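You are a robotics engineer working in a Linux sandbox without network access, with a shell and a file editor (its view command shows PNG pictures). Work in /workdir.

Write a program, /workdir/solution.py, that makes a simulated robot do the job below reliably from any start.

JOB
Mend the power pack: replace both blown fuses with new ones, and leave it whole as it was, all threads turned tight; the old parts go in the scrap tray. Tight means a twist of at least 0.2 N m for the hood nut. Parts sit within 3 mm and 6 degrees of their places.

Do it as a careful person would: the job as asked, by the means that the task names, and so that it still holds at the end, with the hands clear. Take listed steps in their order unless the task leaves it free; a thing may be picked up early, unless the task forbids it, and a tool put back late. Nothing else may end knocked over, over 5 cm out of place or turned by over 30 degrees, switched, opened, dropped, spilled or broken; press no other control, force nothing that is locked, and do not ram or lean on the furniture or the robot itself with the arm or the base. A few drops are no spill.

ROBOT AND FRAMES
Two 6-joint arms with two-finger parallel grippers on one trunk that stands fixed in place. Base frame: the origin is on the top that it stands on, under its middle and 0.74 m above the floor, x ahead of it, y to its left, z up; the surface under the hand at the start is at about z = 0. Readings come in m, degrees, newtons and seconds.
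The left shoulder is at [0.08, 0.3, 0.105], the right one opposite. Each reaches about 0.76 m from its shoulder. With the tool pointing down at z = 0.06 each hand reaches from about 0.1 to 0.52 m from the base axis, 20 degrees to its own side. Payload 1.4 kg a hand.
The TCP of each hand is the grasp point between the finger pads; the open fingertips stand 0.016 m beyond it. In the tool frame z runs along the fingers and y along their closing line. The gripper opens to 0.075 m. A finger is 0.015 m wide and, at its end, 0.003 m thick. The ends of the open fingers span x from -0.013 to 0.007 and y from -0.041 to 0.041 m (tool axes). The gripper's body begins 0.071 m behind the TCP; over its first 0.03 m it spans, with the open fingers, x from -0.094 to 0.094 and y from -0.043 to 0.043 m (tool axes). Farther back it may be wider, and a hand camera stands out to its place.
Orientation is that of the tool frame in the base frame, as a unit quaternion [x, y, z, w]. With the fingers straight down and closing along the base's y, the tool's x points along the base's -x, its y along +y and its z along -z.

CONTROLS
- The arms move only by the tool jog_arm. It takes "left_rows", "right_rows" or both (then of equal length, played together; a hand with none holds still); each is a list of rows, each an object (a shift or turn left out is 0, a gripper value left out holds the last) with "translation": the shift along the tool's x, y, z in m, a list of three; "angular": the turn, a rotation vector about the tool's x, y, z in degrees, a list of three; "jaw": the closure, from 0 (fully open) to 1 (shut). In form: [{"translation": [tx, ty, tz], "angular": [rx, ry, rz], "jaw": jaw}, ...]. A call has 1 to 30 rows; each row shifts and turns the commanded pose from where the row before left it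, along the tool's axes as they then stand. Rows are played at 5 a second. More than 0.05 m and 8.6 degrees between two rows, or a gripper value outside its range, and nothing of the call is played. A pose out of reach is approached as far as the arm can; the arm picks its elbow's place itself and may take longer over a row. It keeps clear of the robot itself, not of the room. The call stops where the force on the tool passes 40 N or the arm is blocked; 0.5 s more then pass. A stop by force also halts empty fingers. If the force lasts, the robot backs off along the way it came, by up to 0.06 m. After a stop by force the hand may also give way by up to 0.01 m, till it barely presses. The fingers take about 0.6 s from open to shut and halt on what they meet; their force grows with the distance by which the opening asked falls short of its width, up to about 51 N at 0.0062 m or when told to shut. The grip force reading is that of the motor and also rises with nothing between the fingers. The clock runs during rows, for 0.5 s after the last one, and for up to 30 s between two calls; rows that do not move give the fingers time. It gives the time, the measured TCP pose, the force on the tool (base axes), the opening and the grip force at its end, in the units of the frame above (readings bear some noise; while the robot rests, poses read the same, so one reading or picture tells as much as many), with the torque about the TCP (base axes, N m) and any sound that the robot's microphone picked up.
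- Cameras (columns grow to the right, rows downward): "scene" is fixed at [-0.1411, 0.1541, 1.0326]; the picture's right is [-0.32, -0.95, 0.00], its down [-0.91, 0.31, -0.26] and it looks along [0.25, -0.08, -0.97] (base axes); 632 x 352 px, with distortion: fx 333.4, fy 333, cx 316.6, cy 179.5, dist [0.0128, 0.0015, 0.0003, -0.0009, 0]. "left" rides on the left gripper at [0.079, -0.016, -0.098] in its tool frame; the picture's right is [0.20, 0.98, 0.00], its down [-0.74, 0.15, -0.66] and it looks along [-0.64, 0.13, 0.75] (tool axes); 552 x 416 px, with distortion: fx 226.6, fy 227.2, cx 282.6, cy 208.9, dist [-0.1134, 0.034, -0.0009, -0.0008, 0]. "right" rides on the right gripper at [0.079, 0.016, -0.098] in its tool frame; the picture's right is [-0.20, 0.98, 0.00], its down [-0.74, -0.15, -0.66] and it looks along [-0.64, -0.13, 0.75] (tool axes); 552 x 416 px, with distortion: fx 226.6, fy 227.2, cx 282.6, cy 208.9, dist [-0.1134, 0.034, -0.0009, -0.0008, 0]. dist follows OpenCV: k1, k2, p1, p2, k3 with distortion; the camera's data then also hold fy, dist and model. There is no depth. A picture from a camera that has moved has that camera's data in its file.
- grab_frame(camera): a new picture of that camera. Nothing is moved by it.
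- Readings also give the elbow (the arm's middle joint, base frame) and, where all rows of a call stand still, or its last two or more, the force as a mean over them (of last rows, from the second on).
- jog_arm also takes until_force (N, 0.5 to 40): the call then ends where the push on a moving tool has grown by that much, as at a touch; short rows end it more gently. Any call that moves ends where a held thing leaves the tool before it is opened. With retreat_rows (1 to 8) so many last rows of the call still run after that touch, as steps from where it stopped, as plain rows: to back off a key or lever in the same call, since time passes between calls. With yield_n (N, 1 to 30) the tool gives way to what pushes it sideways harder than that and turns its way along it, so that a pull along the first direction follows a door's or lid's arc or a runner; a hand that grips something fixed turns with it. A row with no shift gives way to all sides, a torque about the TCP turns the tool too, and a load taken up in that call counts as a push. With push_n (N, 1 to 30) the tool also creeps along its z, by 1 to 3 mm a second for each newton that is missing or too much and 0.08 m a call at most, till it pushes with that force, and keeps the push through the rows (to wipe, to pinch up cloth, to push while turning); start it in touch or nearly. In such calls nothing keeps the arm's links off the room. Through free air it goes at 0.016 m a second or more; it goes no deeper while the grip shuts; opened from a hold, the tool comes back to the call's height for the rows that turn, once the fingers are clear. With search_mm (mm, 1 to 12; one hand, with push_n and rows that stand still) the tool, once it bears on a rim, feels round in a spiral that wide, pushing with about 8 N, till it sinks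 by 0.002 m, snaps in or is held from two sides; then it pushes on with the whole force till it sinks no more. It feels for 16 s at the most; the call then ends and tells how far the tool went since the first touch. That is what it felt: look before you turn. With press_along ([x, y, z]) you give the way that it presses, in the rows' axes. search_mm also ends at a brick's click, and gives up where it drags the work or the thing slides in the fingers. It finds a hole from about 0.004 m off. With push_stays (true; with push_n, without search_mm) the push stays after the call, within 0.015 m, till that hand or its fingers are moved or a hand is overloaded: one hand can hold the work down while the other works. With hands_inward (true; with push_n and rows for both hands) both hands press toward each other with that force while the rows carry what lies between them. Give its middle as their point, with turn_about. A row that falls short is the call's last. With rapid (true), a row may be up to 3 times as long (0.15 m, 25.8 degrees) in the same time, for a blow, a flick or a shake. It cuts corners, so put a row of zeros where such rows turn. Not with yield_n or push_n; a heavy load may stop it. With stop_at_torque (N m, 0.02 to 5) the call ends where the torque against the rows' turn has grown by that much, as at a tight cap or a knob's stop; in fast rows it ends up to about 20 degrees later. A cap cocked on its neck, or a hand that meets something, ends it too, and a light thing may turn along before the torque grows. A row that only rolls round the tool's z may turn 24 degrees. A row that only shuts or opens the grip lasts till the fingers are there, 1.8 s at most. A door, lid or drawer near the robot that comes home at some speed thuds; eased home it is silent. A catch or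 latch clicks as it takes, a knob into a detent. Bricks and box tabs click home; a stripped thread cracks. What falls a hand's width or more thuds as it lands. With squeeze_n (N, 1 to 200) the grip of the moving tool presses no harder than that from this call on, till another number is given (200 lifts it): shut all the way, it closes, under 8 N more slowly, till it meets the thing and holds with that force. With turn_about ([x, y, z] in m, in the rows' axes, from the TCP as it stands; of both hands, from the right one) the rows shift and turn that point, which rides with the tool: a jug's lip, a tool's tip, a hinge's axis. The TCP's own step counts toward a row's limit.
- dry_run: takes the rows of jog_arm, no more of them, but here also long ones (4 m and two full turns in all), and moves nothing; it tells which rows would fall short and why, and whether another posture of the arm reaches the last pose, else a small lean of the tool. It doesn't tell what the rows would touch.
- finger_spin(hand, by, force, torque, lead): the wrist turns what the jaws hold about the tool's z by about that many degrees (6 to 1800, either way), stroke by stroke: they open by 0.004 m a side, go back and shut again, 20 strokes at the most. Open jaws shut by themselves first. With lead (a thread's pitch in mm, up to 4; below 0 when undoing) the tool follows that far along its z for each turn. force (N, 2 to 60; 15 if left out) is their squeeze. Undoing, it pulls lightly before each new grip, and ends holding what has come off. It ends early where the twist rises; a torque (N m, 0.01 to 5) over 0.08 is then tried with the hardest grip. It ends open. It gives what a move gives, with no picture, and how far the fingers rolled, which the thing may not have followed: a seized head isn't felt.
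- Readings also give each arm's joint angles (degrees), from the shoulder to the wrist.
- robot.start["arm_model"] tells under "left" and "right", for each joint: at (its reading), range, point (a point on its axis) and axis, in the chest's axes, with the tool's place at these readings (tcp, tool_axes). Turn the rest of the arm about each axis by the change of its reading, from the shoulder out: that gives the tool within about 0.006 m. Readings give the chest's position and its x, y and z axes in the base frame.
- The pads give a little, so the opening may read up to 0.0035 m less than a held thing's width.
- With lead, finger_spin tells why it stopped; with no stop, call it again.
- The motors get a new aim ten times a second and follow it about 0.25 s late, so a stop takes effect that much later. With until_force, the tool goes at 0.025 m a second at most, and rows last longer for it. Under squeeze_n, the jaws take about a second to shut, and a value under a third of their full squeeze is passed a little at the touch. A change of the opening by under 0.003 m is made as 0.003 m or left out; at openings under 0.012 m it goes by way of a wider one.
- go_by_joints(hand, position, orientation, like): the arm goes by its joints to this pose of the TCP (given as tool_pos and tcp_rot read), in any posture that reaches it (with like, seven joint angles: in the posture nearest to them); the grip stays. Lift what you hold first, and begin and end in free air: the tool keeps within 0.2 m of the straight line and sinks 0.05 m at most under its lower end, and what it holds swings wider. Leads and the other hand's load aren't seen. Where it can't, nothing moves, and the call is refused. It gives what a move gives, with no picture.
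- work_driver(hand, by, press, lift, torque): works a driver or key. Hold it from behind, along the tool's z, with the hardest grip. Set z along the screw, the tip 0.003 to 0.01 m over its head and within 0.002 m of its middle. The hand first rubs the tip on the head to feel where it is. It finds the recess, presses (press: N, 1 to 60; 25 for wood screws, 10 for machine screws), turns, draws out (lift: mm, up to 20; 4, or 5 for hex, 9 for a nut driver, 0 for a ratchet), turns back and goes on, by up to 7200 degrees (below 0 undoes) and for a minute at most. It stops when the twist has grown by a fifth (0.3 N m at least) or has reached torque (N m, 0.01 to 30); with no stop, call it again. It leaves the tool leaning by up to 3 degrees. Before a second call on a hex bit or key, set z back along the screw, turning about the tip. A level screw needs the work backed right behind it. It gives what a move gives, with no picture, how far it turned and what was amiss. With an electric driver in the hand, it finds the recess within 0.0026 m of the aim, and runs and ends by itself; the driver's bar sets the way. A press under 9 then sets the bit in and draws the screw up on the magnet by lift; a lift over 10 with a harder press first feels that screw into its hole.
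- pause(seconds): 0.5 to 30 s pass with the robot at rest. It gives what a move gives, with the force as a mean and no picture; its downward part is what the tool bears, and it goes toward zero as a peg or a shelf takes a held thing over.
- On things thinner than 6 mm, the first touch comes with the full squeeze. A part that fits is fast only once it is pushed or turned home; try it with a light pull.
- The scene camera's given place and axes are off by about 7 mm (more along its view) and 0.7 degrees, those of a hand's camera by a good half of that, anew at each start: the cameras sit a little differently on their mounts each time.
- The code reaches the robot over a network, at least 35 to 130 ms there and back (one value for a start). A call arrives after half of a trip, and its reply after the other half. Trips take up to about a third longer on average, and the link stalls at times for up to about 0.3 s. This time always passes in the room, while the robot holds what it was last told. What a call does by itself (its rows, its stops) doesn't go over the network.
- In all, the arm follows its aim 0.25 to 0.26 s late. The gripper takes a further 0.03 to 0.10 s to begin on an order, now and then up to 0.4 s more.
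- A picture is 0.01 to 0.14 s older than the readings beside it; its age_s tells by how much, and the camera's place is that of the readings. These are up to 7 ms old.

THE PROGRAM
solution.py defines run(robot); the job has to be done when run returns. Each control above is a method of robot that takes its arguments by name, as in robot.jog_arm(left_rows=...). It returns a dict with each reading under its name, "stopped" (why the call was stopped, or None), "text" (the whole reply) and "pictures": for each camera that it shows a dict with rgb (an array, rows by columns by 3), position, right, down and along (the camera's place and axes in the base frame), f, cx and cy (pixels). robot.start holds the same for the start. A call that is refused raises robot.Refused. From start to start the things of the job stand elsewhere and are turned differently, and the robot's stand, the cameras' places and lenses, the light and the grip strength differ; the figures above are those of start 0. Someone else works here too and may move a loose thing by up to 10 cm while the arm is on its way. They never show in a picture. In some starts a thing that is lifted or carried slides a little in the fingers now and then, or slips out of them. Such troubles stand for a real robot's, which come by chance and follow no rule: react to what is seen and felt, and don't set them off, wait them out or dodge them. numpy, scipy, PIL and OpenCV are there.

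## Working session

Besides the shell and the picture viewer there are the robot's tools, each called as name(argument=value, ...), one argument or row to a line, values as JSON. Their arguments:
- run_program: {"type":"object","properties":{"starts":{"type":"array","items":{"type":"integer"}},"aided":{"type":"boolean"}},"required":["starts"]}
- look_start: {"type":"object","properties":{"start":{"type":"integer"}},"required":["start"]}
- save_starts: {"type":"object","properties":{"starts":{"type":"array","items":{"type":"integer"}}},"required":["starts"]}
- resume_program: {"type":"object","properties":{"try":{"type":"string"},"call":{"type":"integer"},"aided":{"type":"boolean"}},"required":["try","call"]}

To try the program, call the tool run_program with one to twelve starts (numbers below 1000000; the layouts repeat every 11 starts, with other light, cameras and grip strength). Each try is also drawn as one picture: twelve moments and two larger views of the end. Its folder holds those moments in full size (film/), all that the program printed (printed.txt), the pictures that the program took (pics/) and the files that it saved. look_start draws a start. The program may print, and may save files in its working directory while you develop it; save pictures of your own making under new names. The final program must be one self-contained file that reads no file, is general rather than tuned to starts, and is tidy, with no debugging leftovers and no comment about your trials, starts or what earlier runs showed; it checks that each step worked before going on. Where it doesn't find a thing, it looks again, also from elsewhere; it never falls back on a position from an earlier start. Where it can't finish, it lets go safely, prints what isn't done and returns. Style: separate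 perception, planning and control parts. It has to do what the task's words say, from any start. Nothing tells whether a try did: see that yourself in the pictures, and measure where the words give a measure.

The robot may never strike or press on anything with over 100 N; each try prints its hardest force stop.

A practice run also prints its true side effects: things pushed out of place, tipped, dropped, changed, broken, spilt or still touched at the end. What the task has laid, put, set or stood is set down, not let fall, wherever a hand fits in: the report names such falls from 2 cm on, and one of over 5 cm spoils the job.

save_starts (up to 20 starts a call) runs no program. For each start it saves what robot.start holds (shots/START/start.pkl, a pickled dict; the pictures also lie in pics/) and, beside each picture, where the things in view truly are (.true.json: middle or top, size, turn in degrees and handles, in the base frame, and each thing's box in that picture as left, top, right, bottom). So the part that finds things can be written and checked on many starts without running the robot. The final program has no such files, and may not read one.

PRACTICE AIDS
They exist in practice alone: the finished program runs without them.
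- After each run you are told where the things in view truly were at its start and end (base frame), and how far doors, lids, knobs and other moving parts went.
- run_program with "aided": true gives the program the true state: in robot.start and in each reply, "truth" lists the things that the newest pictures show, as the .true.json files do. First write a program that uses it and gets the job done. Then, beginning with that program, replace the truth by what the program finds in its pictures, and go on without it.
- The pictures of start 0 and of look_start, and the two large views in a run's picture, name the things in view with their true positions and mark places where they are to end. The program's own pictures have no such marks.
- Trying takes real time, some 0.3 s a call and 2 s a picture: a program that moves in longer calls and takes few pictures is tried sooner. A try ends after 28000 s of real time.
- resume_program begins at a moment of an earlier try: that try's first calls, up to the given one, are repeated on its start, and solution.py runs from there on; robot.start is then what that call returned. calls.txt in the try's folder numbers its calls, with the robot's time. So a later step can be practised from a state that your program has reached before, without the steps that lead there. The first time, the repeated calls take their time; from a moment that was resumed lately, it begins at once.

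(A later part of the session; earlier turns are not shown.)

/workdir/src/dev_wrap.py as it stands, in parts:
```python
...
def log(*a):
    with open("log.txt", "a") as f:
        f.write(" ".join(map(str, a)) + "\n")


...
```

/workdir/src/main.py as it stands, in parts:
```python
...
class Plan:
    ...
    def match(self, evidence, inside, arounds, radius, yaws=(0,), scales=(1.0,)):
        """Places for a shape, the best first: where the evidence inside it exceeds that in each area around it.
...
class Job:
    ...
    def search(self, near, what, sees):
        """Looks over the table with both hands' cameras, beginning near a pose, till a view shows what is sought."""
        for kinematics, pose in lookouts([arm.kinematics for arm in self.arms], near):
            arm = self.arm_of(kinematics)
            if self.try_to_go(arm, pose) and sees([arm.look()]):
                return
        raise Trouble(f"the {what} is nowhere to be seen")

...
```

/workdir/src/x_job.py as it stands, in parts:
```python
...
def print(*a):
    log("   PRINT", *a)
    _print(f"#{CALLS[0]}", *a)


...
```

run_program(
  starts=[33,34,35,36,37,38,39,40,41,42,43],
  aided=true,
)

```text
start 33: the program ran to its end; ended at 857 s after 592 calls; force stops 0; side effects: pp fuse1 is still touched; picture: runs/046_start33/film.png
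truly, at the start (base frame, m): power pack hood middle [0.135, -0.06, 0.082], turned -90.0 degrees; new fuse middle [0.0, 0.119, 0.005], turned -70.0 degrees; new fuse middle [0.125, -0.19, 0.005], turned 124.0 degrees; hood nut middle [0.135, 0.012, 0.097], turned -90.0 degrees; hood nut middle [0.135, -0.132, 0.097], turned -90.0 degrees; scrap tray top [0.19, 0.155, 0.004], turned -90.0 degrees; scrap tray middle [0.19, 0.155, 0.011], turned -90.0 degrees; power pack leaflet middle [0.43, -0.016, 0.133], turned -107.0 degrees; nail brush middle [0.46, 0.62, 0.137], turned -10.0 degrees; power pack chassis middle [0.135, -0.06, 0.051], turned -90.0 degrees; safety goggles middle [0.3, 0.66, 0.157], turned -75.0 degrees; fuse rest middle [0.065, 0.145, 0.011], turned -90.0 degrees; cross screwdriver middle [0.62, 0.64, 0.135], turned -70.0 degrees
truly, at the end (base frame, m): power pack hood middle [0.281, -0.339, 0.036], turned 150.0 degrees; orange relay middle [0.168, -0.091, 0.067], turned -91.0 degrees; new fuse middle [0.0, 0.119, 0.005], turned -70.0 degrees; new fuse middle [0.107, -0.031, 0.068], turned 89.0 degrees; hood nut middle [-0.014, -0.127, 0.007], turned 135.0 degrees; power pack chassis middle [0.134, -0.06, 0.051], turned -91.0 degrees; fuse rest middle [0.065, 0.145, 0.011], turned -90.0 degrees; scrap tray middle [0.19, 0.155, 0.011], turned -90.0 degrees; power pack leaflet middle [0.43, -0.016, 0.133], turned -107.0 degrees
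#292 Trying to fit the first new fuse: the fingers didn't shut on the new fuse.
#382 Trying to fit the first new fuse: the fingers didn't shut on the new fuse.
#533 Trying to fit the first new fuse: the fuse has slid in the fingers.
#592 step 8     return _play(self, aims, opening, **options)
  File "solution.py", line 1342, in play
    reply = self.robot.jog_arm(**{f"{self.side}_rows": rows}, **options)
  File "solution.py", line 2175, in call
    raise RuntimeError("too many calls in this step")
RuntimeError: too many calls in this step

start 34: the program ran to its end; ended at 850 s after 567 calls; force stops 0; side effects: pp fuse0 is still touched; picture: runs/046_start34/film.png
truly, at the start (base frame, m): power pack hood middle [0.135, -0.06, 0.082], turned -90.0 degrees; new fuse middle [0.013, 0.094, 0.015], turned 46.0 degrees; new fuse middle [0.114, 0.076, 0.005], turned -61.0 degrees; hood nut middle [0.135, 0.012, 0.097], turned -90.0 degrees; hood nut middle [0.135, -0.132, 0.097], turned -90.0 degrees; scrap tray top [0.19, 0.155, 0.004], turned -90.0 degrees; scrap tray middle [0.19, 0.155, 0.011], turned -90.0 degrees; nail brush middle [0.46, 0.62, 0.137], turned -10.0 degrees; power pack leaflet middle [0.4, -0.181, 0.133], turned -105.0 degrees; safety goggles middle [0.3, 0.66, 0.157], turned -75.0 degrees; cross screwdriver middle [0.62, 0.64, 0.135], turned -70.0 degrees; power pack chassis middle [0.135, -0.06, 0.051], turned -90.0 degrees; fuse rest middle [0.025, 0.108, 0.011], turned -120.0 degrees
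truly, at the end (base frame, m): power pack hood middle [-0.066, -0.139, 0.036], turned -121.0 degrees; orange relay middle [0.169, -0.09, 0.067], turned -90.0 degrees; new fuse middle [0.105, -0.029, 0.075], turned 90.0 degrees; new fuse middle [0.107, -0.089, 0.061], turned -90.0 degrees; hood nut middle [0.276, 0.314, 0.007], turned 7.0 degrees; blown fuse middle [0.19, 0.182, 0.009], turned 0.0 degrees; blown fuse middle [0.192, 0.135, 0.009], turned 0.0 degrees; scrap tray top [0.19, 0.155, 0.004], turned -90.0 degrees; power pack chassis middle [0.135, -0.06, 0.051], turned -90.0 degrees; fuse rest middle [0.025, 0.109, 0.011], turned -120.0 degrees; scrap tray middle [0.19, 0.155, 0.011], turned -90.0 degrees; safety goggles middle [0.3, 0.66, 0.157], turned -75.0 degrees; power pack leaflet middle [0.4, -0.181, 0.133], turned -105.0 degrees; nail brush middle [0.46, 0.62, 0.137], turned -10.0 degrees
#239 Trying to put the second blown fuse in the tray: the fingers didn't shut on the blown fuse.
#381 Trying to fit the second new fuse: the fuse doesn't go into its clips.
#434 Trying to fit the second new fuse: the fuse doesn't go into its clips.
#463 Trying to fit the second new fuse: the fuse has slid in the fingers.
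#516 Trying to fit the second new fuse: the fuse doesn't go into its clips.
#567 Trying to fit the second new fuse: the fuse doesn't go into its clips.
#567 FAILED 9 fit the second new fuse

start 35: the program ran to its end; ended at 952 s after 634 calls; force stops 0; side effects: none; picture: runs/046_start35/film.png
truly, at the start (base frame, m): power pack hood middle [0.135, -0.06, 0.082], turned -90.0 degrees; new fuse middle [0.126, 0.053, 0.005], turned 0.0 degrees; new fuse middle [0.265, -0.063, 0.005], turned -125.0 degrees; hood nut middle [0.135, 0.012, 0.097], turned -90.0 degrees; hood nut middle [0.135, -0.132, 0.097], turned -90.0 degrees; scrap tray top [0.19, 0.155, 0.004], turned -90.0 degrees; power pack leaflet middle [0.451, -0.097, 0.133], turned -89.0 degrees; scrap tray middle [0.19, 0.155, 0.011], turned -90.0 degrees; power pack chassis middle [0.135, -0.06, 0.051], turned -90.0 degrees; nail brush middle [0.46, 0.62, 0.137], turned -10.0 degrees; fuse rest middle [0.065, 0.145, 0.011], turned -90.0 degrees; cross screwdriver middle [0.62, 0.64, 0.135], turned -70.0 degrees
truly, at the end (base frame, m): power pack hood middle [0.135, -0.06, 0.082], turned -91.0 degrees; hood nut middle [0.135, 0.011, 0.097], turned -60.0 degrees; hood nut middle [0.133, -0.133, 0.097], turned -65.0 degrees; blown fuse middle [0.194, 0.178, 0.009], turned -60.0 degrees; blown fuse middle [0.195, 0.136, 0.009], turned 0.0 degrees; scrap tray top [0.19, 0.155, 0.004], turned -90.0 degrees; scrap tray middle [0.19, 0.155, 0.011], turned -90.0 degrees; fuse rest middle [0.065, 0.145, 0.011], turned -90.0 degrees; power pack leaflet middle [0.451, -0.097, 0.133], turned -89.0 degrees; power pack chassis middle [0.134, -0.061, 0.051], turned -91.0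 degrees
#375 Trying to put the hood back: the hood can't be made out in the fingers.
#437 Trying to screw the first nut tight: the nut has slid in the fingers.
#466 Trying to screw the first nut tight: the nut has slid in the fingers.
#634 done 634

start 36: the program ran to its end; ended at 995 s after 623 calls; force stops 0; side effects: none; picture: runs/046_start36/film.png
truly, at the start (base frame, m): power pack hood middle [0.135, -0.06, 0.082], turned -90.0 degrees; new fuse middle [0.245, -0.027, 0.005], turned -121.0 degrees; new fuse middle [-0.022, 0.178, 0.005], turned -136.0 degrees; hood nut middle [0.135, 0.012, 0.097], turned -90.0 degrees; hood nut middle [0.135, -0.132, 0.097], turned -90.0 degrees; scrap tray top [0.19, 0.155, 0.004], turned -90.0 degrees; power pack leaflet middle [0.449, -0.09, 0.133], turned -85.0 degrees; scrap tray middle [0.19, 0.155, 0.011], turned -90.0 degrees; power pack chassis middle [0.135, -0.06, 0.051], turned -90.0 degrees; nail brush middle [0.46, 0.62, 0.137], turned -10.0 degrees; safety goggles middle [0.3, 0.66, 0.157], turned -75.0 degrees; fuse rest middle [0.065, 0.145, 0.011], turned -90.0 degrees; cross screwdriver middle [0.62, 0.64, 0.135], turned -70.0 degrees
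truly, at the end (base frame, m): power pack hood middle [0.136, -0.059, 0.082], turned -90.0 degrees; hood nut middle [0.135, 0.012, 0.097], turned -58.0 degrees; hood nut middle [0.135, -0.132, 0.097], turned -69.0 degrees; blown fuse middle [0.19, 0.182, 0.009], turned 0.0 degrees; blown fuse middle [0.193, 0.134, 0.009], turned 1.0 degrees; scrap tray top [0.19, 0.155, 0.004], turned -90.0 degrees; scrap tray middle [0.19, 0.155, 0.011], turned -90.0 degrees; fuse rest middle [0.065, 0.145, 0.011], turned -90.0 degrees; power pack leaflet middle [0.449, -0.09, 0.133], turned -85.0 degrees; power pack chassis middle [0.135, -0.06, 0.051], turned -90.0 degrees
#350 Trying to fit the second new fuse: the fuse has slid in the fingers.
#386 Trying to fit the second new fuse: the fuse has slid in the fingers.
#623 done 623

start 37: the program ran to its end; ended at 854 s after 541 calls; force stops 0; side effects: none; picture: runs/046_start37/film.png
truly, at the start (base frame, m): power pack hood middle [0.135, -0.06, 0.082], turned -90.0 degrees; new fuse middle [0.218, 0.065, 0.005], turned -172.0 degrees; new fuse middle [0.039, -0.117, 0.005], turned -156.0 degrees; hood nut middle [0.135, 0.012, 0.097], turned -90.0 degrees; hood nut middle [0.135, -0.132, 0.097], turned -90.0 degrees; scrap tray top [0.19, 0.155, 0.004], turned -90.0 degrees; scrap tray middle [0.19, 0.155, 0.011], turned -90.0 degrees; nail brush middle [0.46, 0.62, 0.137], turned -10.0 degrees; power pack leaflet middle [0.411, -0.056, 0.133], turned -98.0 degrees; safety goggles middle [0.3, 0.66, 0.157], turned -75.0 degrees; fuse rest middle [0.065, 0.145, 0.011], turned -90.0 degrees; cross screwdriver middle [0.62, 0.64, 0.135], turned -70.0 degrees; power pack chassis middle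 [0.135, -0.06, 0.051], turned -90.0 degrees
truly, at the end (base frame, m): power pack hood middle [0.267, -0.37, 0.036], turned -178.0 degrees; orange relay middle [0.169, -0.09, 0.067], turned -90.0 degrees; new fuse middle [0.107, -0.031, 0.061], turned 90.0 degrees; new fuse middle [-0.021, -0.051, 0.005], turned -178.0 degrees; hood nut middle [0.256, 0.321, 0.007], turned 8.0 degrees; blown fuse middle [0.192, 0.181, 0.009], turned 0.0 degrees; blown fuse middle [0.192, 0.134, 0.009], turned 1.0 degrees; scrap tray top [0.19, 0.155, 0.004], turned -90.0 degrees; power pack chassis middle [0.135, -0.06, 0.051], turned -90.0 degrees; fuse rest middle [0.065, 0.145, 0.011], turned -90.0 degrees; scrap tray middle [0.19, 0.155, 0.011], turned -90.0 degrees; safety goggles middle [0.3, 0.66, 0.157], turned -75.0 degrees; power pack leaflet middle [0.411, -0.056, 0.133], turned -98.0 degrees; nail brush middle [0.46, 0.62, 0.137], turned -10.0 degrees
#303 Trying to fit the second new fuse: no hand gets at the new fuse.
#474 Trying to fit the second new fuse: no hand gets at the new fuse.
#495 Trying to fit the second new fuse: no hand gets at the new fuse.
#518 Trying to fit the second new fuse: no hand gets at the new fuse.
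#541 Trying to fit the second new fuse: no hand gets at the new fuse.
#541 FAILED 9 fit the second new fuse

start 38: the program ran to its end; ended at 1000 s after 648 calls; force stops 0; side effects: none; picture: runs/046_start38/film.png
truly, at the start (base frame, m): power pack hood middle [0.135, -0.06, 0.082], turned -90.0 degrees; new fuse middle [0.105, 0.092, 0.005], turned 162.0 degrees; new fuse middle [-0.012, 0.201, 0.005], turned 103.0 degrees; hood nut middle [0.135, 0.012, 0.097], turned -90.0 degrees; hood nut middle [0.135, -0.132, 0.097], turned -90.0 degrees; scrap tray top [0.19, 0.155, 0.004], turned -90.0 degrees; power pack leaflet middle [0.433, -0.06, 0.133], turned -75.0 degrees; scrap tray middle [0.19, 0.155, 0.011], turned -90.0 degrees; power pack chassis middle [0.135, -0.06, 0.051], turned -90.0 degrees; nail brush middle [0.46, 0.62, 0.137], turned -10.0 degrees; fuse rest middle [0.065, 0.145, 0.011], turned -90.0 degrees; cross screwdriver middle [0.62, 0.64, 0.135], turned -70.0 degrees
truly, at the end (base frame, m): power pack hood middle [0.134, -0.059, 0.082], turned -91.0 degrees; hood nut middle [0.135, 0.012, 0.097], turned -62.0 degrees; hood nut middle [0.134, -0.132, 0.097], turned -13.0 degrees; blown fuse middle [0.189, 0.176, 0.009], turned 0.0 degrees; blown fuse middle [0.194, 0.134, 0.009], turned 1.0 degrees; scrap tray top [0.19, 0.155, 0.004], turned -90.0 degrees; scrap tray middle [0.19, 0.155, 0.011], turned -90.0 degrees; fuse rest middle [0.065, 0.145, 0.011], turned -90.0 degrees; power pack chassis middle [0.134, -0.06, 0.051], turned -91.0 degrees; power pack leaflet middle [0.433, -0.06, 0.133], turned -75.0 degrees
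#245 Trying to put the second blown fuse in the tray: the fingers didn't shut on the blown fuse.
#291 Trying to fit the first new fuse: the fuse has slid in the fingers.
#400 Trying to fit the second new fuse: the fuse doesn't go into its clips.
#648 done 648

start 39: the program ran to its end; ended at 877 s after 613 calls; force stops 0; side effects: none; picture: runs/046_start39/film.png
truly, at the start (base frame, m): power pack hood middle [0.135, -0.06, 0.082], turned -90.0 degrees; new fuse middle [0.0, 0.2, 0.005], turned 114.0 degrees; new fuse middle [0.1, 0.066, 0.005], turned 141.0 degrees; hood nut middle [0.135, 0.012, 0.097], turned -90.0 degrees; hood nut middle [0.135, -0.132, 0.097], turned -90.0 degrees; scrap tray top [0.19, 0.155, 0.004], turned -90.0 degrees; scrap tray middle [0.19, 0.155, 0.011], turned -90.0 degrees; power pack leaflet middle [0.454, -0.019, 0.133], turned -76.0 degrees; nail brush middle [0.46, 0.62, 0.137], turned -10.0 degrees; power pack chassis middle [0.135, -0.06, 0.051], turned -90.0 degrees; fuse rest middle [0.065, 0.145, 0.011], turned -90.0 degrees; safety goggles middle [0.3, 0.66, 0.157], turned -75.0 degrees; cross screwdriver middle [0.62, 0.64, 0.135], turned -70.0 degrees
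truly, at the end (base frame, m): power pack hood middle [0.268, -0.351, 0.036], turned -178.0 degrees; orange relay middle [0.169, -0.09, 0.067], turned -90.0 degrees; new fuse middle [-0.041, 0.121, 0.005], turned 92.0 degrees; hood nut middle [0.255, 0.323, 0.007], turned -44.0 degrees; hood nut middle [0.283, -0.136, 0.007], turned -14.0 degrees; blown fuse middle [0.196, 0.177, 0.009], turned -60.0 degrees; blown fuse middle [0.19, 0.134, 0.009], turned -30.0 degrees; scrap tray top [0.19, 0.155, 0.004], turned -90.0 degrees; fuse rest middle [0.065, 0.145, 0.011], turned -90.0 degrees; scrap tray middle [0.19, 0.155, 0.011], turned -90.0 degrees; power pack chassis middle [0.135, -0.06, 0.051], turned -90.0 degrees; power pack leaflet middle [0.454, -0.019, 0.133], turned -76.0 degrees
#277 Trying to fit the first new fuse: the fuse has slid in the fingers.
#479 Trying to fit the second new fuse: there is no good grasp of the new fuse.
#613 step 9  = View(self.robot.grab_frame(camera=self.side)["pictures"][self.side], self.pose @ self.mount, self.tint)
                ~~~~~~~~~~~~~~~~~~~~~^^^^^^^^^^^^^^^^^^
  File "solution.py", line 2175, in call
    raise RuntimeError("too many calls in this step")
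RuntimeError: too many calls in this step

start 40: the program ran to its end; ended at 1117 s after 757 calls; force stops 0; side effects: none; picture: runs/046_start40/film.png
truly, at the start (base frame, m): power pack hood middle [0.135, -0.06, 0.082], turned -90.0 degrees; new fuse middle [0.255, -0.035, 0.005], turned 23.0 degrees; new fuse middle [0.092, 0.106, 0.005], turned 86.0 degrees; hood nut middle [0.135, 0.012, 0.097], turned -90.0 degrees; hood nut middle [0.135, -0.132, 0.097], turned -90.0 degrees; scrap tray top [0.19, 0.155, 0.004], turned -90.0 degrees; power pack leaflet middle [0.428, -0.133, 0.133], turned -81.0 degrees; scrap tray middle [0.19, 0.155, 0.011], turned -90.0 degrees; power pack chassis middle [0.135, -0.06, 0.051], turned -90.0 degrees; nail brush middle [0.46, 0.62, 0.137], turned -10.0 degrees; fuse rest middle [0.056, 0.157, 0.011], turned -88.0 degrees; cross screwdriver middle [0.62, 0.64, 0.135], turned -70.0 degrees
truly, at the end (base frame, m): power pack hood middle [0.135, -0.059, 0.082], turned -90.0 degrees; hood nut middle [0.135, 0.012, 0.097], turned -66.0 degrees; hood nut middle [0.134, -0.132, 0.097], turned -30.0 degrees; blown fuse middle [0.187, 0.182, 0.009], turned -90.0 degrees; blown fuse middle [0.192, 0.132, 0.009], turned 0.0 degrees; scrap tray top [0.19, 0.155, 0.004], turned -90.0 degrees; scrap tray middle [0.19, 0.155, 0.011], turned -90.0 degrees; power pack leaflet middle [0.428, -0.133, 0.133], turned -81.0 degrees; fuse rest middle [0.056, 0.157, 0.011], turned -87.0 degrees; power pack chassis middle [0.134, -0.06, 0.051], turned -91.0 degrees
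#309 Trying to fit the first new fuse: the fuse has slid in the fingers.
#344 Trying to fit the first new fuse: the fuse has slid in the fingers.
#404 Trying to fit the first new fuse: the fuse doesn't go into its clips.
#441 Trying to fit the first new fuse: the fuse has slid in the fingers.
#757 done 757

start 41: the program ran to its end; ended at 980 s after 734 calls; force stops 0; side effects: none; picture: runs/046_start41/film.png
truly, at the start (base frame, m): power pack hood middle [0.135, -0.06, 0.082], turned -90.0 degrees; new fuse middle [0.249, -0.067, 0.005], turned 140.0 degrees; new fuse middle [-0.037, 0.131, 0.005], turned -71.0 degrees; hood nut middle [0.135, 0.012, 0.097], turned -90.0 degrees; hood nut middle [0.135, -0.132, 0.097], turned -90.0 degrees; scrap tray top [0.19, 0.155, 0.004], turned -90.0 degrees; scrap tray middle [0.19, 0.155, 0.011], turned -90.0 degrees; power pack leaflet middle [0.427, -0.035, 0.133], turned -89.0 degrees; power pack chassis middle [0.135, -0.06, 0.051], turned -90.0 degrees; nail brush middle [0.46, 0.62, 0.137], turned -10.0 degrees; safety goggles middle [0.3, 0.66, 0.157], turned -75.0 degrees; fuse rest middle [0.065, 0.145, 0.011], turned -90.0 degrees; cross screwdriver middle [0.62, 0.64, 0.135], turned -70.0 degrees
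truly, at the end (base frame, m): power pack hood middle [0.294, -0.355, 0.036], turned 151.0 degrees; orange relay middle [0.169, -0.09, 0.067], turned -90.0 degrees; new fuse middle [0.107, -0.089, 0.061], turned -90.0 degrees; new fuse middle [-0.04, 0.117, 0.005], turned -89.0 degrees; hood nut middle [0.326, 0.299, 0.007], turned -45.0 degrees; hood nut middle [-0.009, -0.132, 0.007], turned 100.0 degrees; blown fuse middle [0.188, 0.18, 0.009], turned -90.0 degrees; blown fuse middle [0.194, 0.134, 0.009], turned 0.0 degrees; scrap tray top [0.19, 0.155, 0.004], turned -90.0 degrees; fuse rest middle [0.065, 0.145, 0.011], turned -90.0 degrees; scrap tray middle [0.19, 0.155, 0.011], turned -90.0 degrees; power pack chassis middle [0.135, -0.06, 0.051], turned -90.0 degrees; power pack leaflet middle [0.427, -0.035, 0.133], turned -89.0 degrees
#38 Trying to find the pack: the pack is not in sight.
#341 Trying to fit the first new fuse: the fuse doesn't go into its clips.
#389 Trying to fit the first new fuse: the fuse doesn't go into its clips.
#600 Trying to fit the second new fuse: there is no good grasp of the new fuse.
#734 step 9     return _play(self, aims, opening, **options)
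  File "solution.py", line 1342, in play
    reply = self.robot.jog_arm(**{f"{self.side}_rows": rows}, **options)
  File "solution.py", line 2175, in call
    raise RuntimeError("too many calls in this step")
RuntimeError: too many calls in this step

start 42: the program ran to its end; ended at 1065 s after 683 calls; force stops 0; side effects: none; picture: runs/046_start42/film.png
truly, at the start (base frame, m): power pack hood middle [0.135, -0.06, 0.082], turned -90.0 degrees; new fuse middle [-0.024, 0.161, 0.005], turned 96.0 degrees; new fuse middle [-0.045, 0.121, 0.005], turned -61.0 degrees; hood nut middle [0.135, 0.012, 0.097], turned -90.0 degrees; hood nut middle [0.135, -0.132, 0.097], turned -90.0 degrees; scrap tray top [0.19, 0.155, 0.004], turned -90.0 degrees; power pack leaflet middle [0.416, -0.146, 0.133], turned -85.0 degrees; scrap tray middle [0.19, 0.155, 0.011], turned -90.0 degrees; power pack chassis middle [0.135, -0.06, 0.051], turned -90.0 degrees; nail brush middle [0.46, 0.62, 0.137], turned -10.0 degrees; fuse rest middle [0.063, 0.155, 0.011], turned -86.0 degrees; safety goggles middle [0.3, 0.66, 0.157], turned -75.0 degrees; cross screwdriver middle [0.62, 0.64, 0.135], turned -70.0 degrees
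truly, at the end (base frame, m): power pack hood middle [0.135, -0.06, 0.082], turned -90.0 degrees; hood nut middle [0.135, 0.012, 0.097], turned -66.0 degrees; hood nut middle [0.135, -0.132, 0.097], turned 31.0 degrees; blown fuse middle [0.189, 0.181, 0.009], turned 0.0 degrees; blown fuse middle [0.194, 0.134, 0.009], turned 1.0 degrees; scrap tray top [0.19, 0.155, 0.004], turned -90.0 degrees; scrap tray middle [0.19, 0.155, 0.011], turned -90.0 degrees; power pack leaflet middle [0.416, -0.146, 0.133], turned -85.0 degrees; safety goggles middle [0.3, 0.66, 0.157], turned -75.0 degrees; fuse rest middle [0.063, 0.155, 0.011], turned -86.0 degrees; nail brush middle [0.46, 0.62, 0.137], turned -10.0 degrees; power pack chassis middle [0.135, -0.06, 0.051], turned -90.0 degrees
#269 Trying to fit the first new fuse: the fuse has slid in the fingers.
#323 Trying to fit the first new fuse: the fuse doesn't go into its clips.
#683 done 683

start 43: the program ran to its end; ended at 986 s after 594 calls; force stops 0; side effects: none; picture: runs/046_start43/film.png
truly, at the start (base frame, m): power pack hood middle [0.135, -0.06, 0.082], turned -90.0 degrees; new fuse middle [0.09, 0.081, 0.005], turned 167.0 degrees; new fuse middle [-0.034, 0.08, 0.005], turned -161.0 degrees; hood nut middle [0.135, 0.012, 0.097], turned -90.0 degrees; hood nut middle [0.135, -0.132, 0.097], turned -90.0 degrees; scrap tray top [0.19, 0.155, 0.004], turned -90.0 degrees; power pack leaflet middle [0.375, -0.04, 0.133], turned -93.0 degrees; scrap tray middle [0.19, 0.155, 0.011], turned -90.0 degrees; nail brush middle [0.46, 0.62, 0.137], turned -10.0 degrees; power pack chassis middle [0.135, -0.06, 0.051], turned -90.0 degrees; cross screwdriver middle [0.62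, 0.64, 0.135], turned -70.0 degrees; fuse rest middle [-0.006, 0.159, 0.011], turned -104.0 degrees
truly, at the end (base frame, m): power pack hood middle [0.136, -0.06, 0.082], turned -90.0 degrees; hood nut middle [0.135, 0.012, 0.097], turned -56.0 degrees; hood nut middle [0.135, -0.132, 0.097], turned -27.0 degrees; blown fuse middle [0.19, 0.18, 0.009], turned 0.0 degrees; blown fuse middle [0.193, 0.134, 0.009], turned 0.0 degrees; scrap tray top [0.19, 0.155, 0.004], turned -90.0 degrees; scrap tray middle [0.19, 0.155, 0.011], turned -90.0 degrees; power pack chassis middle [0.135, -0.06, 0.051], turned -90.0 degrees; power pack leaflet middle [0.375, -0.04, 0.133], turned -93.0 degrees; fuse rest middle [-0.006, 0.159, 0.011], turned -104.0 degrees
#316 Trying to fit the first new fuse: the fuse doesn't go into its clips.
#594 done 594
```

```bash
cd /workdir/tmp; cat > t71.py <<'E'
import sys,re,glob
for run in sys.argv[1:]:
  for f in sorted(glob.glob('/workdir/runs/%s*/log.txt'%run)):
    L=open(f).read().split('\n');n=0;cur=[];step=0;g=''
    for l in L:
        m=re.match(r'#(\d+) (\w)',l)
        if m: n=int(m.group(1));side=m.group(2)
        if l.startswith('====='): step=int(l.split()[1])
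        if step not in (8,9): continue
        if 'approach ->' in l: g=re.sub(r'width=0.0|Grasp|[a-z]+=|\'| \d+\.\d+s|[(),]','',l.split('->')[1]).replace('0.0 ','0 ')
        if 'grip<take_hold' in l: cur=['#%d'%n,g.strip(),re.search(r'\((.*?) y',l).group(1),re.search(r'w[\d.]+',l).group(0)]
        if 'best_fit new fuse' in l and cur: cur.append('m'+re.search(r'\[\s*(\S+)',l).group(1)+'/'+l.split()[-1])
        if 'clip along' in l: cur.append('[%s %s %s]'%tuple(l.split()[2::2]))
        if 'snap' in l: cur.append('SNAP')
        if 'release<set_down' in l: print(f[-10:-8],*cur,'PARK',re.search(r'\((.*?) y',l).group(1));cur=[]
        if 'PRINT' in l: cur.append('!!'+l.split(':')[-1][:26])
        if 'push_in ->' in l: print(f[-10:-8],*cur,'OK');cur=[]
    if cur: print(f[-10:-8],*cur)
E
python3 t71.py 046 | cut -c1-330
```

```text
33 #436 left 1 0.006 0 10 -10 0.014 120.2 -202.6 24.6 w8.0 m-1.5/0.81 PARK 324.4 230.1 19.4
33 #468 left 1 0.007 180 0 0 0 319.5 243.5 11.9 w8.7 m-2.1/0.38 PARK 320.4 245.6 13.6
33 #494 left 1 0.007 180 0 0 0 318.4 244.8 12.1 w8.7 m-2.3/0.42 PARK 317.9 243.1 12.3
33 #528 left 1 0.007 180 0 0 0 319.3 242.5 11.6 w8.7 m-3.1/0.33 m-2.7/0.46 !! the fuse has slid in the  PARK 318.1 241.8 13.9
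33 #573 left 1 0.007 180 0 0 0 322.4 242.4 11.7 w8.7 m-0.6/0.44 m0.3/0.50 m0.1/0.42 [-2.6 -0.4 5.3] [-2.6 0.1 5.6] [-1.7 -1.1 5.5] !!   PRINT step 8     return
34 #283 right 1 0.007 180 0 0 0 121.4 75.5 17.4 w8.7 m4.4/0.35 m-0.6/0.58 m0./0.51 [-2.0 -0.1 5.7] [-2.1 -0.5 5.8] [-1.0 0.7 6.1] [1.0 0.2 5.6] [0.9 0.1 5.7] [1.3 1.0 5.9] [1.5 0.6 5.8] [1.6 0.7 6.0] [1.8 0.9 6.2] [1.9 0.2 3.8] SNAP [0.8 -0.7 -1.1] [1.0 -0.6 0.0] OK
34 #333 right 38 0.005 270 0 0 0 20.7 98.3 30.1 w36.7 m-0./0.92 PARK 220.3 -438.1 17.0
34 #355 right 1 0.007 180 0 0 0 224.5 -435.6 13.8 w8.7 m-0.3/0.60 m0.4/0.48 m0.2/0.56 [-1.1 -0.0 5.0] [-1.2 -0.5 4.8] [-0.3 0.3 5.1] [0.7 -0.1 6.6] [0.8 0.1 6.9] [1.4 0.4 7.1] [1.5 -0.1 6.2] [0.4 -0.6 4.8] [0.3 -0.6 5.6] [2.1 -0.7 3.8] [0.4 -0.8 5.6] !! the fuse doesn't go into  PARK 216.0 -437.9 14.9
34 #405 right 1 0.007 180 0 0 0 217.0 -438.9 14.1 w8.7 m0.3/0.65 m0.3/0.49 m0.3/0.53 [-0.8 0.2 5.4] [-0.8 0.3 5.6] [0.4 0.6 5.3] [0.7 -0.4 5.6] [0.8 0.1 5.8] [1.2 0.4 6.2] [2.4 -0.2 8.0] [3.3 -0.5 8.3] [7.6 0.0 7.7] [8.8 0.0 6.1] [8.3 -0.7 5.1] [8.1 -0.7 5.6] [8.1 -0.8 4.7] [7.7 -0.7 5.6] !! the fuse doesn't go into  PARK 217.3 
34 #455 right 1 0.007 180 0 0 0 215.7 -438.6 14.4 w8.7 m0.5/0.51 m0.2/0.37 m8.4/0.52 !! the fuse has slid in the  PARK 224.8 -442.6 15.6
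34 #485 right 1 0.007 180 0 0 0 225.6 -442.4 14.1 w8.7 m0.3/0.65 m0.2/0.42 m0.4/0.53 [-1.2 -0.5 5.2] [-1.2 -0.8 5.3] [-0.3 0.1 5.9] [0.1 -1.0 5.0] [0.2 -0.6 5.2] [0.7 0.5 5.6] [2.9 -0.2 8.5] [2.8 -0.3 8.6] [4.4 0.2 8.6] [4.3 -0.8 6.6] [3.9 -0.7 5.4] [3.5 -1.4 6.1] [5.1 -1.7 4.2] [3.3 -1.4 6.0] !! the fuse doesn't go into  PARK 2
34 #537 right 1 0.007 180 0 0 0 216.0 -438.3 14.2 w8.7 m0.6/0.60 m0.4/0.42 m0.1/0.53 [-1.3 0.3 5.2] [-1.3 0.1 5.4] [0.1 1.6 5.4] [0.2 -0.1 5.3] [0.2 0.0 5.5] [1.1 1.3 5.6] [2.4 1.1 7.7] [2.8 0.3 7.9] [5.8 0.4 7.7] [6.2 0.1 5.9] [5.5 -0.5 4.8] [5.4 -0.5 5.5] [6.0 -1.6 3.7] [5.5 -1.2 5.3] !! the fuse doesn't go into  !!   PRINT FA
35 #270 right 1 0.007 180 0 0 0 260.8 -60.8 13.6 w8.6 m-0.3/0.57 m0.7/0.35 m1.1/0.38 [-2.4 -0.1 5.5] [-2.5 0.3 5.6] [0.2 0.7 6.3] [0.0 -0.0 5.9] [0.5 0.6 6.1] [2.3 0.5 6.3] [2.0 0.0 4.0] SNAP [1.5 -0.0 -1.7] [1.7 -0.2 -0.8] OK
35 #313 left 1 0.007 180 0 -10 0 118.3 58.2 16.0 w8.6 m0.2/0.68 m0.4/0.43 m0.3/0.34 [-1.7 -0.3 6.0] [-1.6 -0.7 6.2] [0.7 -0.5 6.8] [0.1 -0.5 5.8] [0.2 0.7 6.2] [0.7 -0.4 6.3] [1.5 0.1 6.0] [1.5 0.0 6.3] [1.8 -0.4 6.2] [2.2 0.8 4.4] SNAP [1.3 0.4 -1.3] [1.5 0.5 -0.4] OK
36 #262 left 1 0.007 0 -20 0 0 -23.7 180.0 21.2 w8.7 m0.6/0.59 PARK -40.5 120.1 22.5
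36 #295 left 1 0.007 180 0 0 0 -38.4 120.5 19.2 w8.7 m-0.8/0.67 m0.3/0.44 m0.6/0.39 [-1.5 -0.7 6.5] [-1.4 -0.6 6.7] [-1.0 -1.3 6.6] [0.0 -0.9 6.4] [0.1 -1.0 6.7] [0.5 -1.3 7.0] [1.6 -1.2 6.7] [1.5 -0.7 7.0] [1.8 -0.2 7.2] [2.8 -0.1 5.6] SNAP [1.7 0.2 -0.4] [2.1 -0.7 0.5] OK
36 #345 right 1 0.007 180 0 0 0 241.4 -26.9 14.6 w8.7 m0./0.52 m8.5/0.66 !! the fuse has slid in the  PARK -27.4 -119.3 18.5
36 #375 right 1 0.007 180 0 0 0 -26.4 -119.4 16.3 w8.7 m-0.7/0.57 m0.4/0.38 m5.8/0.36 !! the fuse has slid in the  PARK -22.8 -121.4 17.5
36 #408 right 1 0.007 180 0 0 0 -23.9 -120.2 16.4 w8.7 m0./0.56 m0.3/0.36 m0.5/0.36 [-1.9 0.9 6.3] [-1.9 0.8 6.5] [-1.5 0.6 6.9] [1.0 0.5 5.9] [1.0 0.7 5.9] [1.7 1.1 6.2] [1.9 -0.1 4.0] SNAP [1.3 -0.3 -0.8] [1.6 0.3 -0.1] OK
37 #264 left 1 0.007 180 0 10 0 217.0 61.5 14.3 w8.5 m0.4/0.76 m0.2/0.66 m0.3/0.59 [-1.1 0.3 5.9] [-1.1 0.7 6.2] [-0.5 -0.8 6.6] [0.6 -0.2 5.9] [0.7 -0.5 6.0] [1.2 -1.0 6.5] [1.9 0.1 4.3] SNAP [0.9 0.5 -1.0] [1.2 1.3 -0.1] OK
37 !! no hand gets at the new f !! no hand gets at the new f !! no hand gets at the new f !! no hand gets at the new f !! no hand gets at the new f !!   PRINT FAILED 9 fit the 
38 #283 left 1 0.007 0 0 0 0 -15.7 194.3 18.5 w8.7 m-0.5/0.62 m0.6/0.54 m8.3/0.48 !! the fuse has slid in the  PARK -38.0 194.5 19.5
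38 #323 left 1 0.007 180 0 0 0 -38.4 196.9 18.9 w8.7 m-1.3/0.57 m0.4/0.51 m0.3/0.38 [-1.8 0.4 6.1] [-1.8 0.2 6.2] [-1.2 0.1 6.3] [0.4 0.2 5.9] [0.4 0.3 6.1] [1.0 0.0 6.2] [1.6 0.2 6.7] [1.6 0.7 6.8] [1.9 0.6 6.9] [2.1 0.9 4.9] SNAP [1.0 1.4 -0.8] [1.1 1.0 -0.0] OK
38 #368 left 1 0.007 180 0 0 0 109.9 92.3 17.1 w8.5 m-0.6/0.66 m0.3/0.55 m0.1/0.56 [-1.4 -0.2 5.9] [-1.3 0.9 5.8] [0.9 -0.1 6.6] [0.5 1.8 5.0] [0.6 -0.2 5.5] [1.0 -0.1 5.9] [3.6 1.5 7.9] [3.8 0.6 8.4] [7.6 0.5 7.8] [9.5 -0.3 6.1] [8.7 -0.2 5.0] [7.1 -0.1 5.6] [7.3 -0.0 4.7] [5.7 0.1 5.8] !! the fuse doesn't go into  PARK -40.1 2
38 #433 left 1 0.007 180 0 0 0 -37.0 202.6 18.5 w8.9 m-1.3/0.54 m0.3/0.42 m0.1/0.46 [-1.0 -0.7 5.6] [-1.0 -0.6 5.8] [0.2 -0.8 6.0] [0.4 0.1 5.7] [0.4 -0.4 5.8] [1.4 -1.4 6.2] [1.5 0.0 5.3] SNAP [0.5 -0.1 -1.1] [0.6 0.3 -0.3] OK
39 #268 right 1 0.007 180 0 10 0 104.0 69.3 20.6 w8.6 m0.4/0.71 m0.2/0.56 m7.8/0.64 !! the fuse has slid in the  PARK 226.5 -218.7 16.0
39 #303 right 1 0.007 180 0 0 0 225.6 -220.8 13.0 w8.8 m0.7/0.55 m0.6/0.48 m5.1/0.35 [-1.6 0.1 5.9] [-1.6 -0.1 6.0] [-1.0 0.8 6.3] [1.9 0.4 6.4] [1.9 0.3 6.5] [2.2 0.9 6.4] [2.6 -0.4 4.4] SNAP [1.5 -0.5 -0.9] [1.5 -0.4 -0.0] OK
39 #349 left 38 0.005 270 -30 0 0.0055 0.1 196.1 20.9 w36.9 m-0./0.93 PARK -44.5 120.9 23.1
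39 #381 left 1 0.007 0 20 0 0 -38.7 128.3 18.3 w8.6 m-1./0.47 PARK -38.7 123.9 19.0
39 #413 left 1 0.007 180 20 0 0 -37.6 124.3 18.1 w8.6 m-0.6/0.47 PARK -40.5 124.8 19.4
39 #440 left 1 0.007 180 20 0 0 -39.8 124.4 18.4 w8.6 m-1.2/0.50 PARK -40.0 124.5 18.7
39 #469 left 1 0.007 180 20 0 0 -40.6 124.2 18.3 w8.6 m-0.7/0.58 PARK -40.8 124.5 19.1
39 #502 left 1 0.007 180 20 0 0 -40.4 123.8 17.9 w8.6 m-0.1/0.38 PARK -40.1 122.8 18.8
39 #529 left 1 0.007 180 20 0 0 -39.3 122.7 18.2 w8.6 m-0.5/0.41 PARK -40.8 122.0 18.1
39 #562 left 1 0.007 180 20 0 0 -41.1 124.0 18.1 w8.6 m-0.5/0.50 PARK -40.3 125.3 18.7
39 #593 left 1 0.007 180 20 0 0 -38.8 124.0 18.3 w8.6 m-0.8/0.38 PARK -37.9 124.5 18.8
39 !!   PRINT step 9  = View(se
40 #263 left 1 0.007 0 10 0 0 83.1 113.1 17.6 w8.6 m-6.5/0.24 PARK 316.9 220.3 14.8
40 #301 left 1 0.007 180 0 0 0 319.2 219.9 13.6 w8.6 m0.5/0.33 m0.4/0.52 m5.1/0.49 !! the fuse has slid in the  PARK 323.8 220.0 14.8
40 #335 left 1 0.007 180 0 0 0 323.8 218.9 13.1 w8.6 m0./0.51 m0.3/0.52 m7.9/0.46 !! the fuse has slid in the  PARK 326.4 218.7 14.0
40 #374 left 1 0.007 180 0 0 0 323.3 218.9 13.2 w8.6 m-1.9/0.34 m-1.4/0.56 m0.2/0.41 [-2.2 -0.2 6.1] [-2.2 -0.2 6.2] [-1.7 -0.3 6.6] [-0.8 -0.4 5.8] [-0.8 -0.4 5.9] [-0.3 -0.4 6.1] [1.8 -0.6 7.7] [2.3 -0.5 8.1] [2.5 -1.2 7.7] [2.8 -1.8 7.0] [1.8 -0.8 5.9] [1.6 -0.5 6.6] [1.8 -0.4 5.5] [1.3 -0.2 6.5] !! the fuse doesn't go into  
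40 #431 left 1 0.007 180 0 0 0 319.6 218.3 13.4 w8.6 m0.1/0.44 m0.3/0.53 m8.1/0.51 !! the fuse has slid in the  PARK 327.5 218.5 13.4
40 #471 left 1 0.007 180 0 0 0 326.1 219.4 13.0 w8.6 m-1.5/0.32 m-1./0.49 m0.1/0.46 [-1.6 0.0 5.7] [-1.6 0.0 5.9] [-1.2 0.0 6.1] [0.5 0.1 5.6] [0.5 0.3 5.8] [1.0 0.2 5.9] [1.9 0.7 6.2] [1.8 0.7 6.3] [2.2 0.1 6.5] [2.6 1.3 5.5] SNAP [1.1 1.8 -0.6] [1.5 1.0 0.6] OK
40 #516 right 38 0.005 270 20 0 0 249.0 -42.3 14.4 w37.1 m0./0.96 PARK 253.4 -182.8 16.3
40 #546 right 1 0.007 180 0 0 0 260.0 -177.5 13.2 w8.6 m0.5/0.65 m0.3/0.53 m0.3/0.41 [-2.0 0.3 5.6] [-1.9 0.7 5.9] [0.5 0.3 6.8] [0.7 -0.3 5.5] [0.7 -0.0 5.6] [1.6 0.3 6.3] [2.1 -0.8 3.3] SNAP [1.1 -0.6 -2.0] [1.5 -0.7 -1.2] OK
41 #304 right 1 0.007 0 0 0 0 243.2 -66.6 13.7 w8.5 m-0.1/0.56 m7.8/0.34 m1.2/0.43 [-2.4 -0.7 5.6] [-2.4 -0.5 5.7] [-0.7 -0.2 6.4] [-1.4 -0.4 5.3] [-1.4 -0.2 5.5] [-0.9 -0.0 5.8] [2.1 0.8 7.8] [2.1 0.0 8.1] [2.9 0.9 8.0] [2.6 -0.0 6.9] [1.9 -0.1 5.7] [1.7 0.0 6.4] [4.1 -0.3 3.0] [1.7 0.9 6.7] !! the fuse doesn't go into  PARK 23
41 #363 right 1 0.007 180 0 0 0 236.1 -201.1 15.3 w8.9 m0.2/0.53 m0.6/0.30 m1./0.44 [-1.6 0.3 5.1] [-1.6 0.4 5.3] [-0.8 0.3 6.1] [0.6 0.3 6.1] [0.6 0.3 6.3] [1.3 0.1 6.4] [1.5 -0.5 6.6] [0.8 -0.6 4.3] [1.0 -0.6 5.6] [3.1 -0.4 0.4] [1.1 0.2 3.3] !! the fuse doesn't go into  PARK 238.7 -202.2 18.6
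41 #412 right 1 0.007 180 0 0 0 237.6 -202.1 15.2 w8.9 m-0./0.48 m0.7/0.42 m0.3/0.40 [-1.5 0.8 5.6] [-1.5 0.8 5.7] [-1.0 0.5 6.4] [-0.3 1.0 6.2] [-0.3 0.9 6.5] [0.0 0.7 6.7] [2.1 0.3 6.3] [2.1 0.6 6.5] [2.4 -0.0 6.8] [2.7 0.7 4.6] SNAP [2.2 0.7 0.0] [1.9 0.3 0.8] OK
41 #471 left 1 0.007 0 20 0 0 -39.9 135.0 18.6 w8.5 m-0.2/0.46 PARK -40.1 123.6 19.2
41 #501 left 1 0.007 180 20 0 0 -39.7 125.9 18.6 w8.5 m-0.9/0.41 PARK -40.8 124.8 19.2
41 #527 left 1 0.007 180 20 0 0 -41.9 123.9 18.7 w8.5 m-0.5/0.54 PARK -38.5 124.0 20.0
41 #560 left 1 0.007 180 20 0 0 -39.6 123.6 18.7 w8.5 m-0.7/0.43 PARK -39.1 122.8 20.1
41 #588 left 1 0.007 180 20 0 0 -39.2 123.2 18.9 w8.5 m-0.8/0.41 PARK -39.5 123.1 20.0
41 #619 left 1 0.007 180 20 0 0 -39.9 122.4 18.5 w8.5 m-0.3/0.46 PARK -39.1 142.8 19.7
41 #650 left 1 0.007 180 20 0 0 -40.3 144.1 18.5 w8.5 m0.1/0.62 PARK -39.0 124.2 20.1
41 #680 left 1 0.007 180 20 0 0 -38.8 123.7 18.8 w8.5 m-1.3/0.46 PARK -39.6 123.8 19.8
41 #707 left 1 0.007 180 20 0 0 -39.4 124.9 18.8 w8.5 m-1.3/0.57 PARK -39.9 123.2 19.1
41 !!   PRINT step 9     return
42 #261 left 1 0.007 0 0 10 0 -31.7 159.5 19.6 w8.7 m-0.3/0.68 m0.5/0.47 m8.7/0.55 !! the fuse has slid in the  PARK 346.3 240.6 13.7
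42 #300 left 1 0.007 180 0 0 0 344.7 240.9 12.1 w8.8 m-1.9/0.28 m-1.4/0.53 m0.3/0.45 [-2.1 1.1 6.1] [-2.0 0.8 6.5] [-0.2 0.2 6.5] [-0.2 -0.4 6.4] [-0.3 1.2 6.4] [1.1 0.2 6.6] [1.8 1.5 6.1] [0.7 0.6 4.9] [0.5 0.5 5.8] [0.7 0.8 3.8] [0.3 1.5 5.5] !! the fuse doesn't go into  PARK 340.1 237.5 13.8
42 #373 left 1 0.007 180 0 0 0 342.4 239.0 12.7 w8.7 m0.5/0.24 m1.1/0.44 m0.2/0.53 [-0.4 -1.2 6.3] [-0.6 0.1 6.5] [0.1 -1.0 6.7] [0.8 -0.7 6.8] [0.8 -0.7 7.0] [1.0 -1.0 6.9] [2.1 0.1 5.7] SNAP [1.7 0.2 0.2] [1.6 0.1 1.0] OK
42 #416 left 1 0.007 180 -10 0 0 -49.8 110.1 21.7 w8.7 m-1.6/0.54 PARK 336.7 237.5 13.6
42 #446 left 1 0.007 180 0 0 0 339.7 238.8 13.1 w8.7 m0.2/0.29 m1.2/0.37 m-0.3/0.45 [0.0 -0.1 5.8] [0.1 0.3 6.1] [0.6 -0.3 6.5] [1.9 0.2 6.7] [1.7 0.3 6.9] [2.4 -0.3 7.1] [2.8 0.6 4.9] SNAP [1.4 0.4 -0.0] [1.4 0.2 0.7] OK
43 #284 left 1 0.007 0 0 10 0 -31.1 80.9 19.2 w8.7 m-1.3/0.59 m0./0.42 m0.6/0.41 [-2.5 0.2 5.8] [-1.6 0.2 6.1] [1.2 -1.1 5.8] [0.2 -0.7 4.5] [0.0 0.2 5.0] [0.4 -0.9 5.0] [3.4 -0.3 7.2] [3.6 -0.8 7.6] [5.6 -0.2 7.8] [7.6 0.8 6.5] [7.4 0.8 5.4] [7.2 1.3 6.2] [7.1 1.3 4.8] [5.2 1.4 6.3] !! the fuse doesn't go into  PARK 317.4 258.5
43 #342 left 1 0.007 180 0 0 0 316.0 258.7 13.5 w8.7 m0.7/0.23 m1.2/0.50 m0.2/0.54 [-2.7 0.4 6.0] [-2.6 0.2 6.3] [-1.8 0.0 6.6] [-0.3 1.2 7.1] [-0.1 0.7 7.4] [1.8 0.2 7.3] [2.7 1.7 5.9] SNAP [1.4 0.2 -0.5] [1.2 1.0 0.6] OK
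43 #384 left 1 0.007 180 0 0 0 95.4 80.8 16.9 w8.7 m0.2/0.68 m0.9/0.51 m0.1/0.47 [-1.8 0.3 6.5] [-1.7 0.0 6.6] [0.5 0.2 6.8] [0.1 0.9 6.7] [0.3 0.5 7.8] [1.2 0.1 6.5] [2.7 1.2 4.9] SNAP [1.2 1.3 -1.0] [1.7 1.0 -0.3] OK
```

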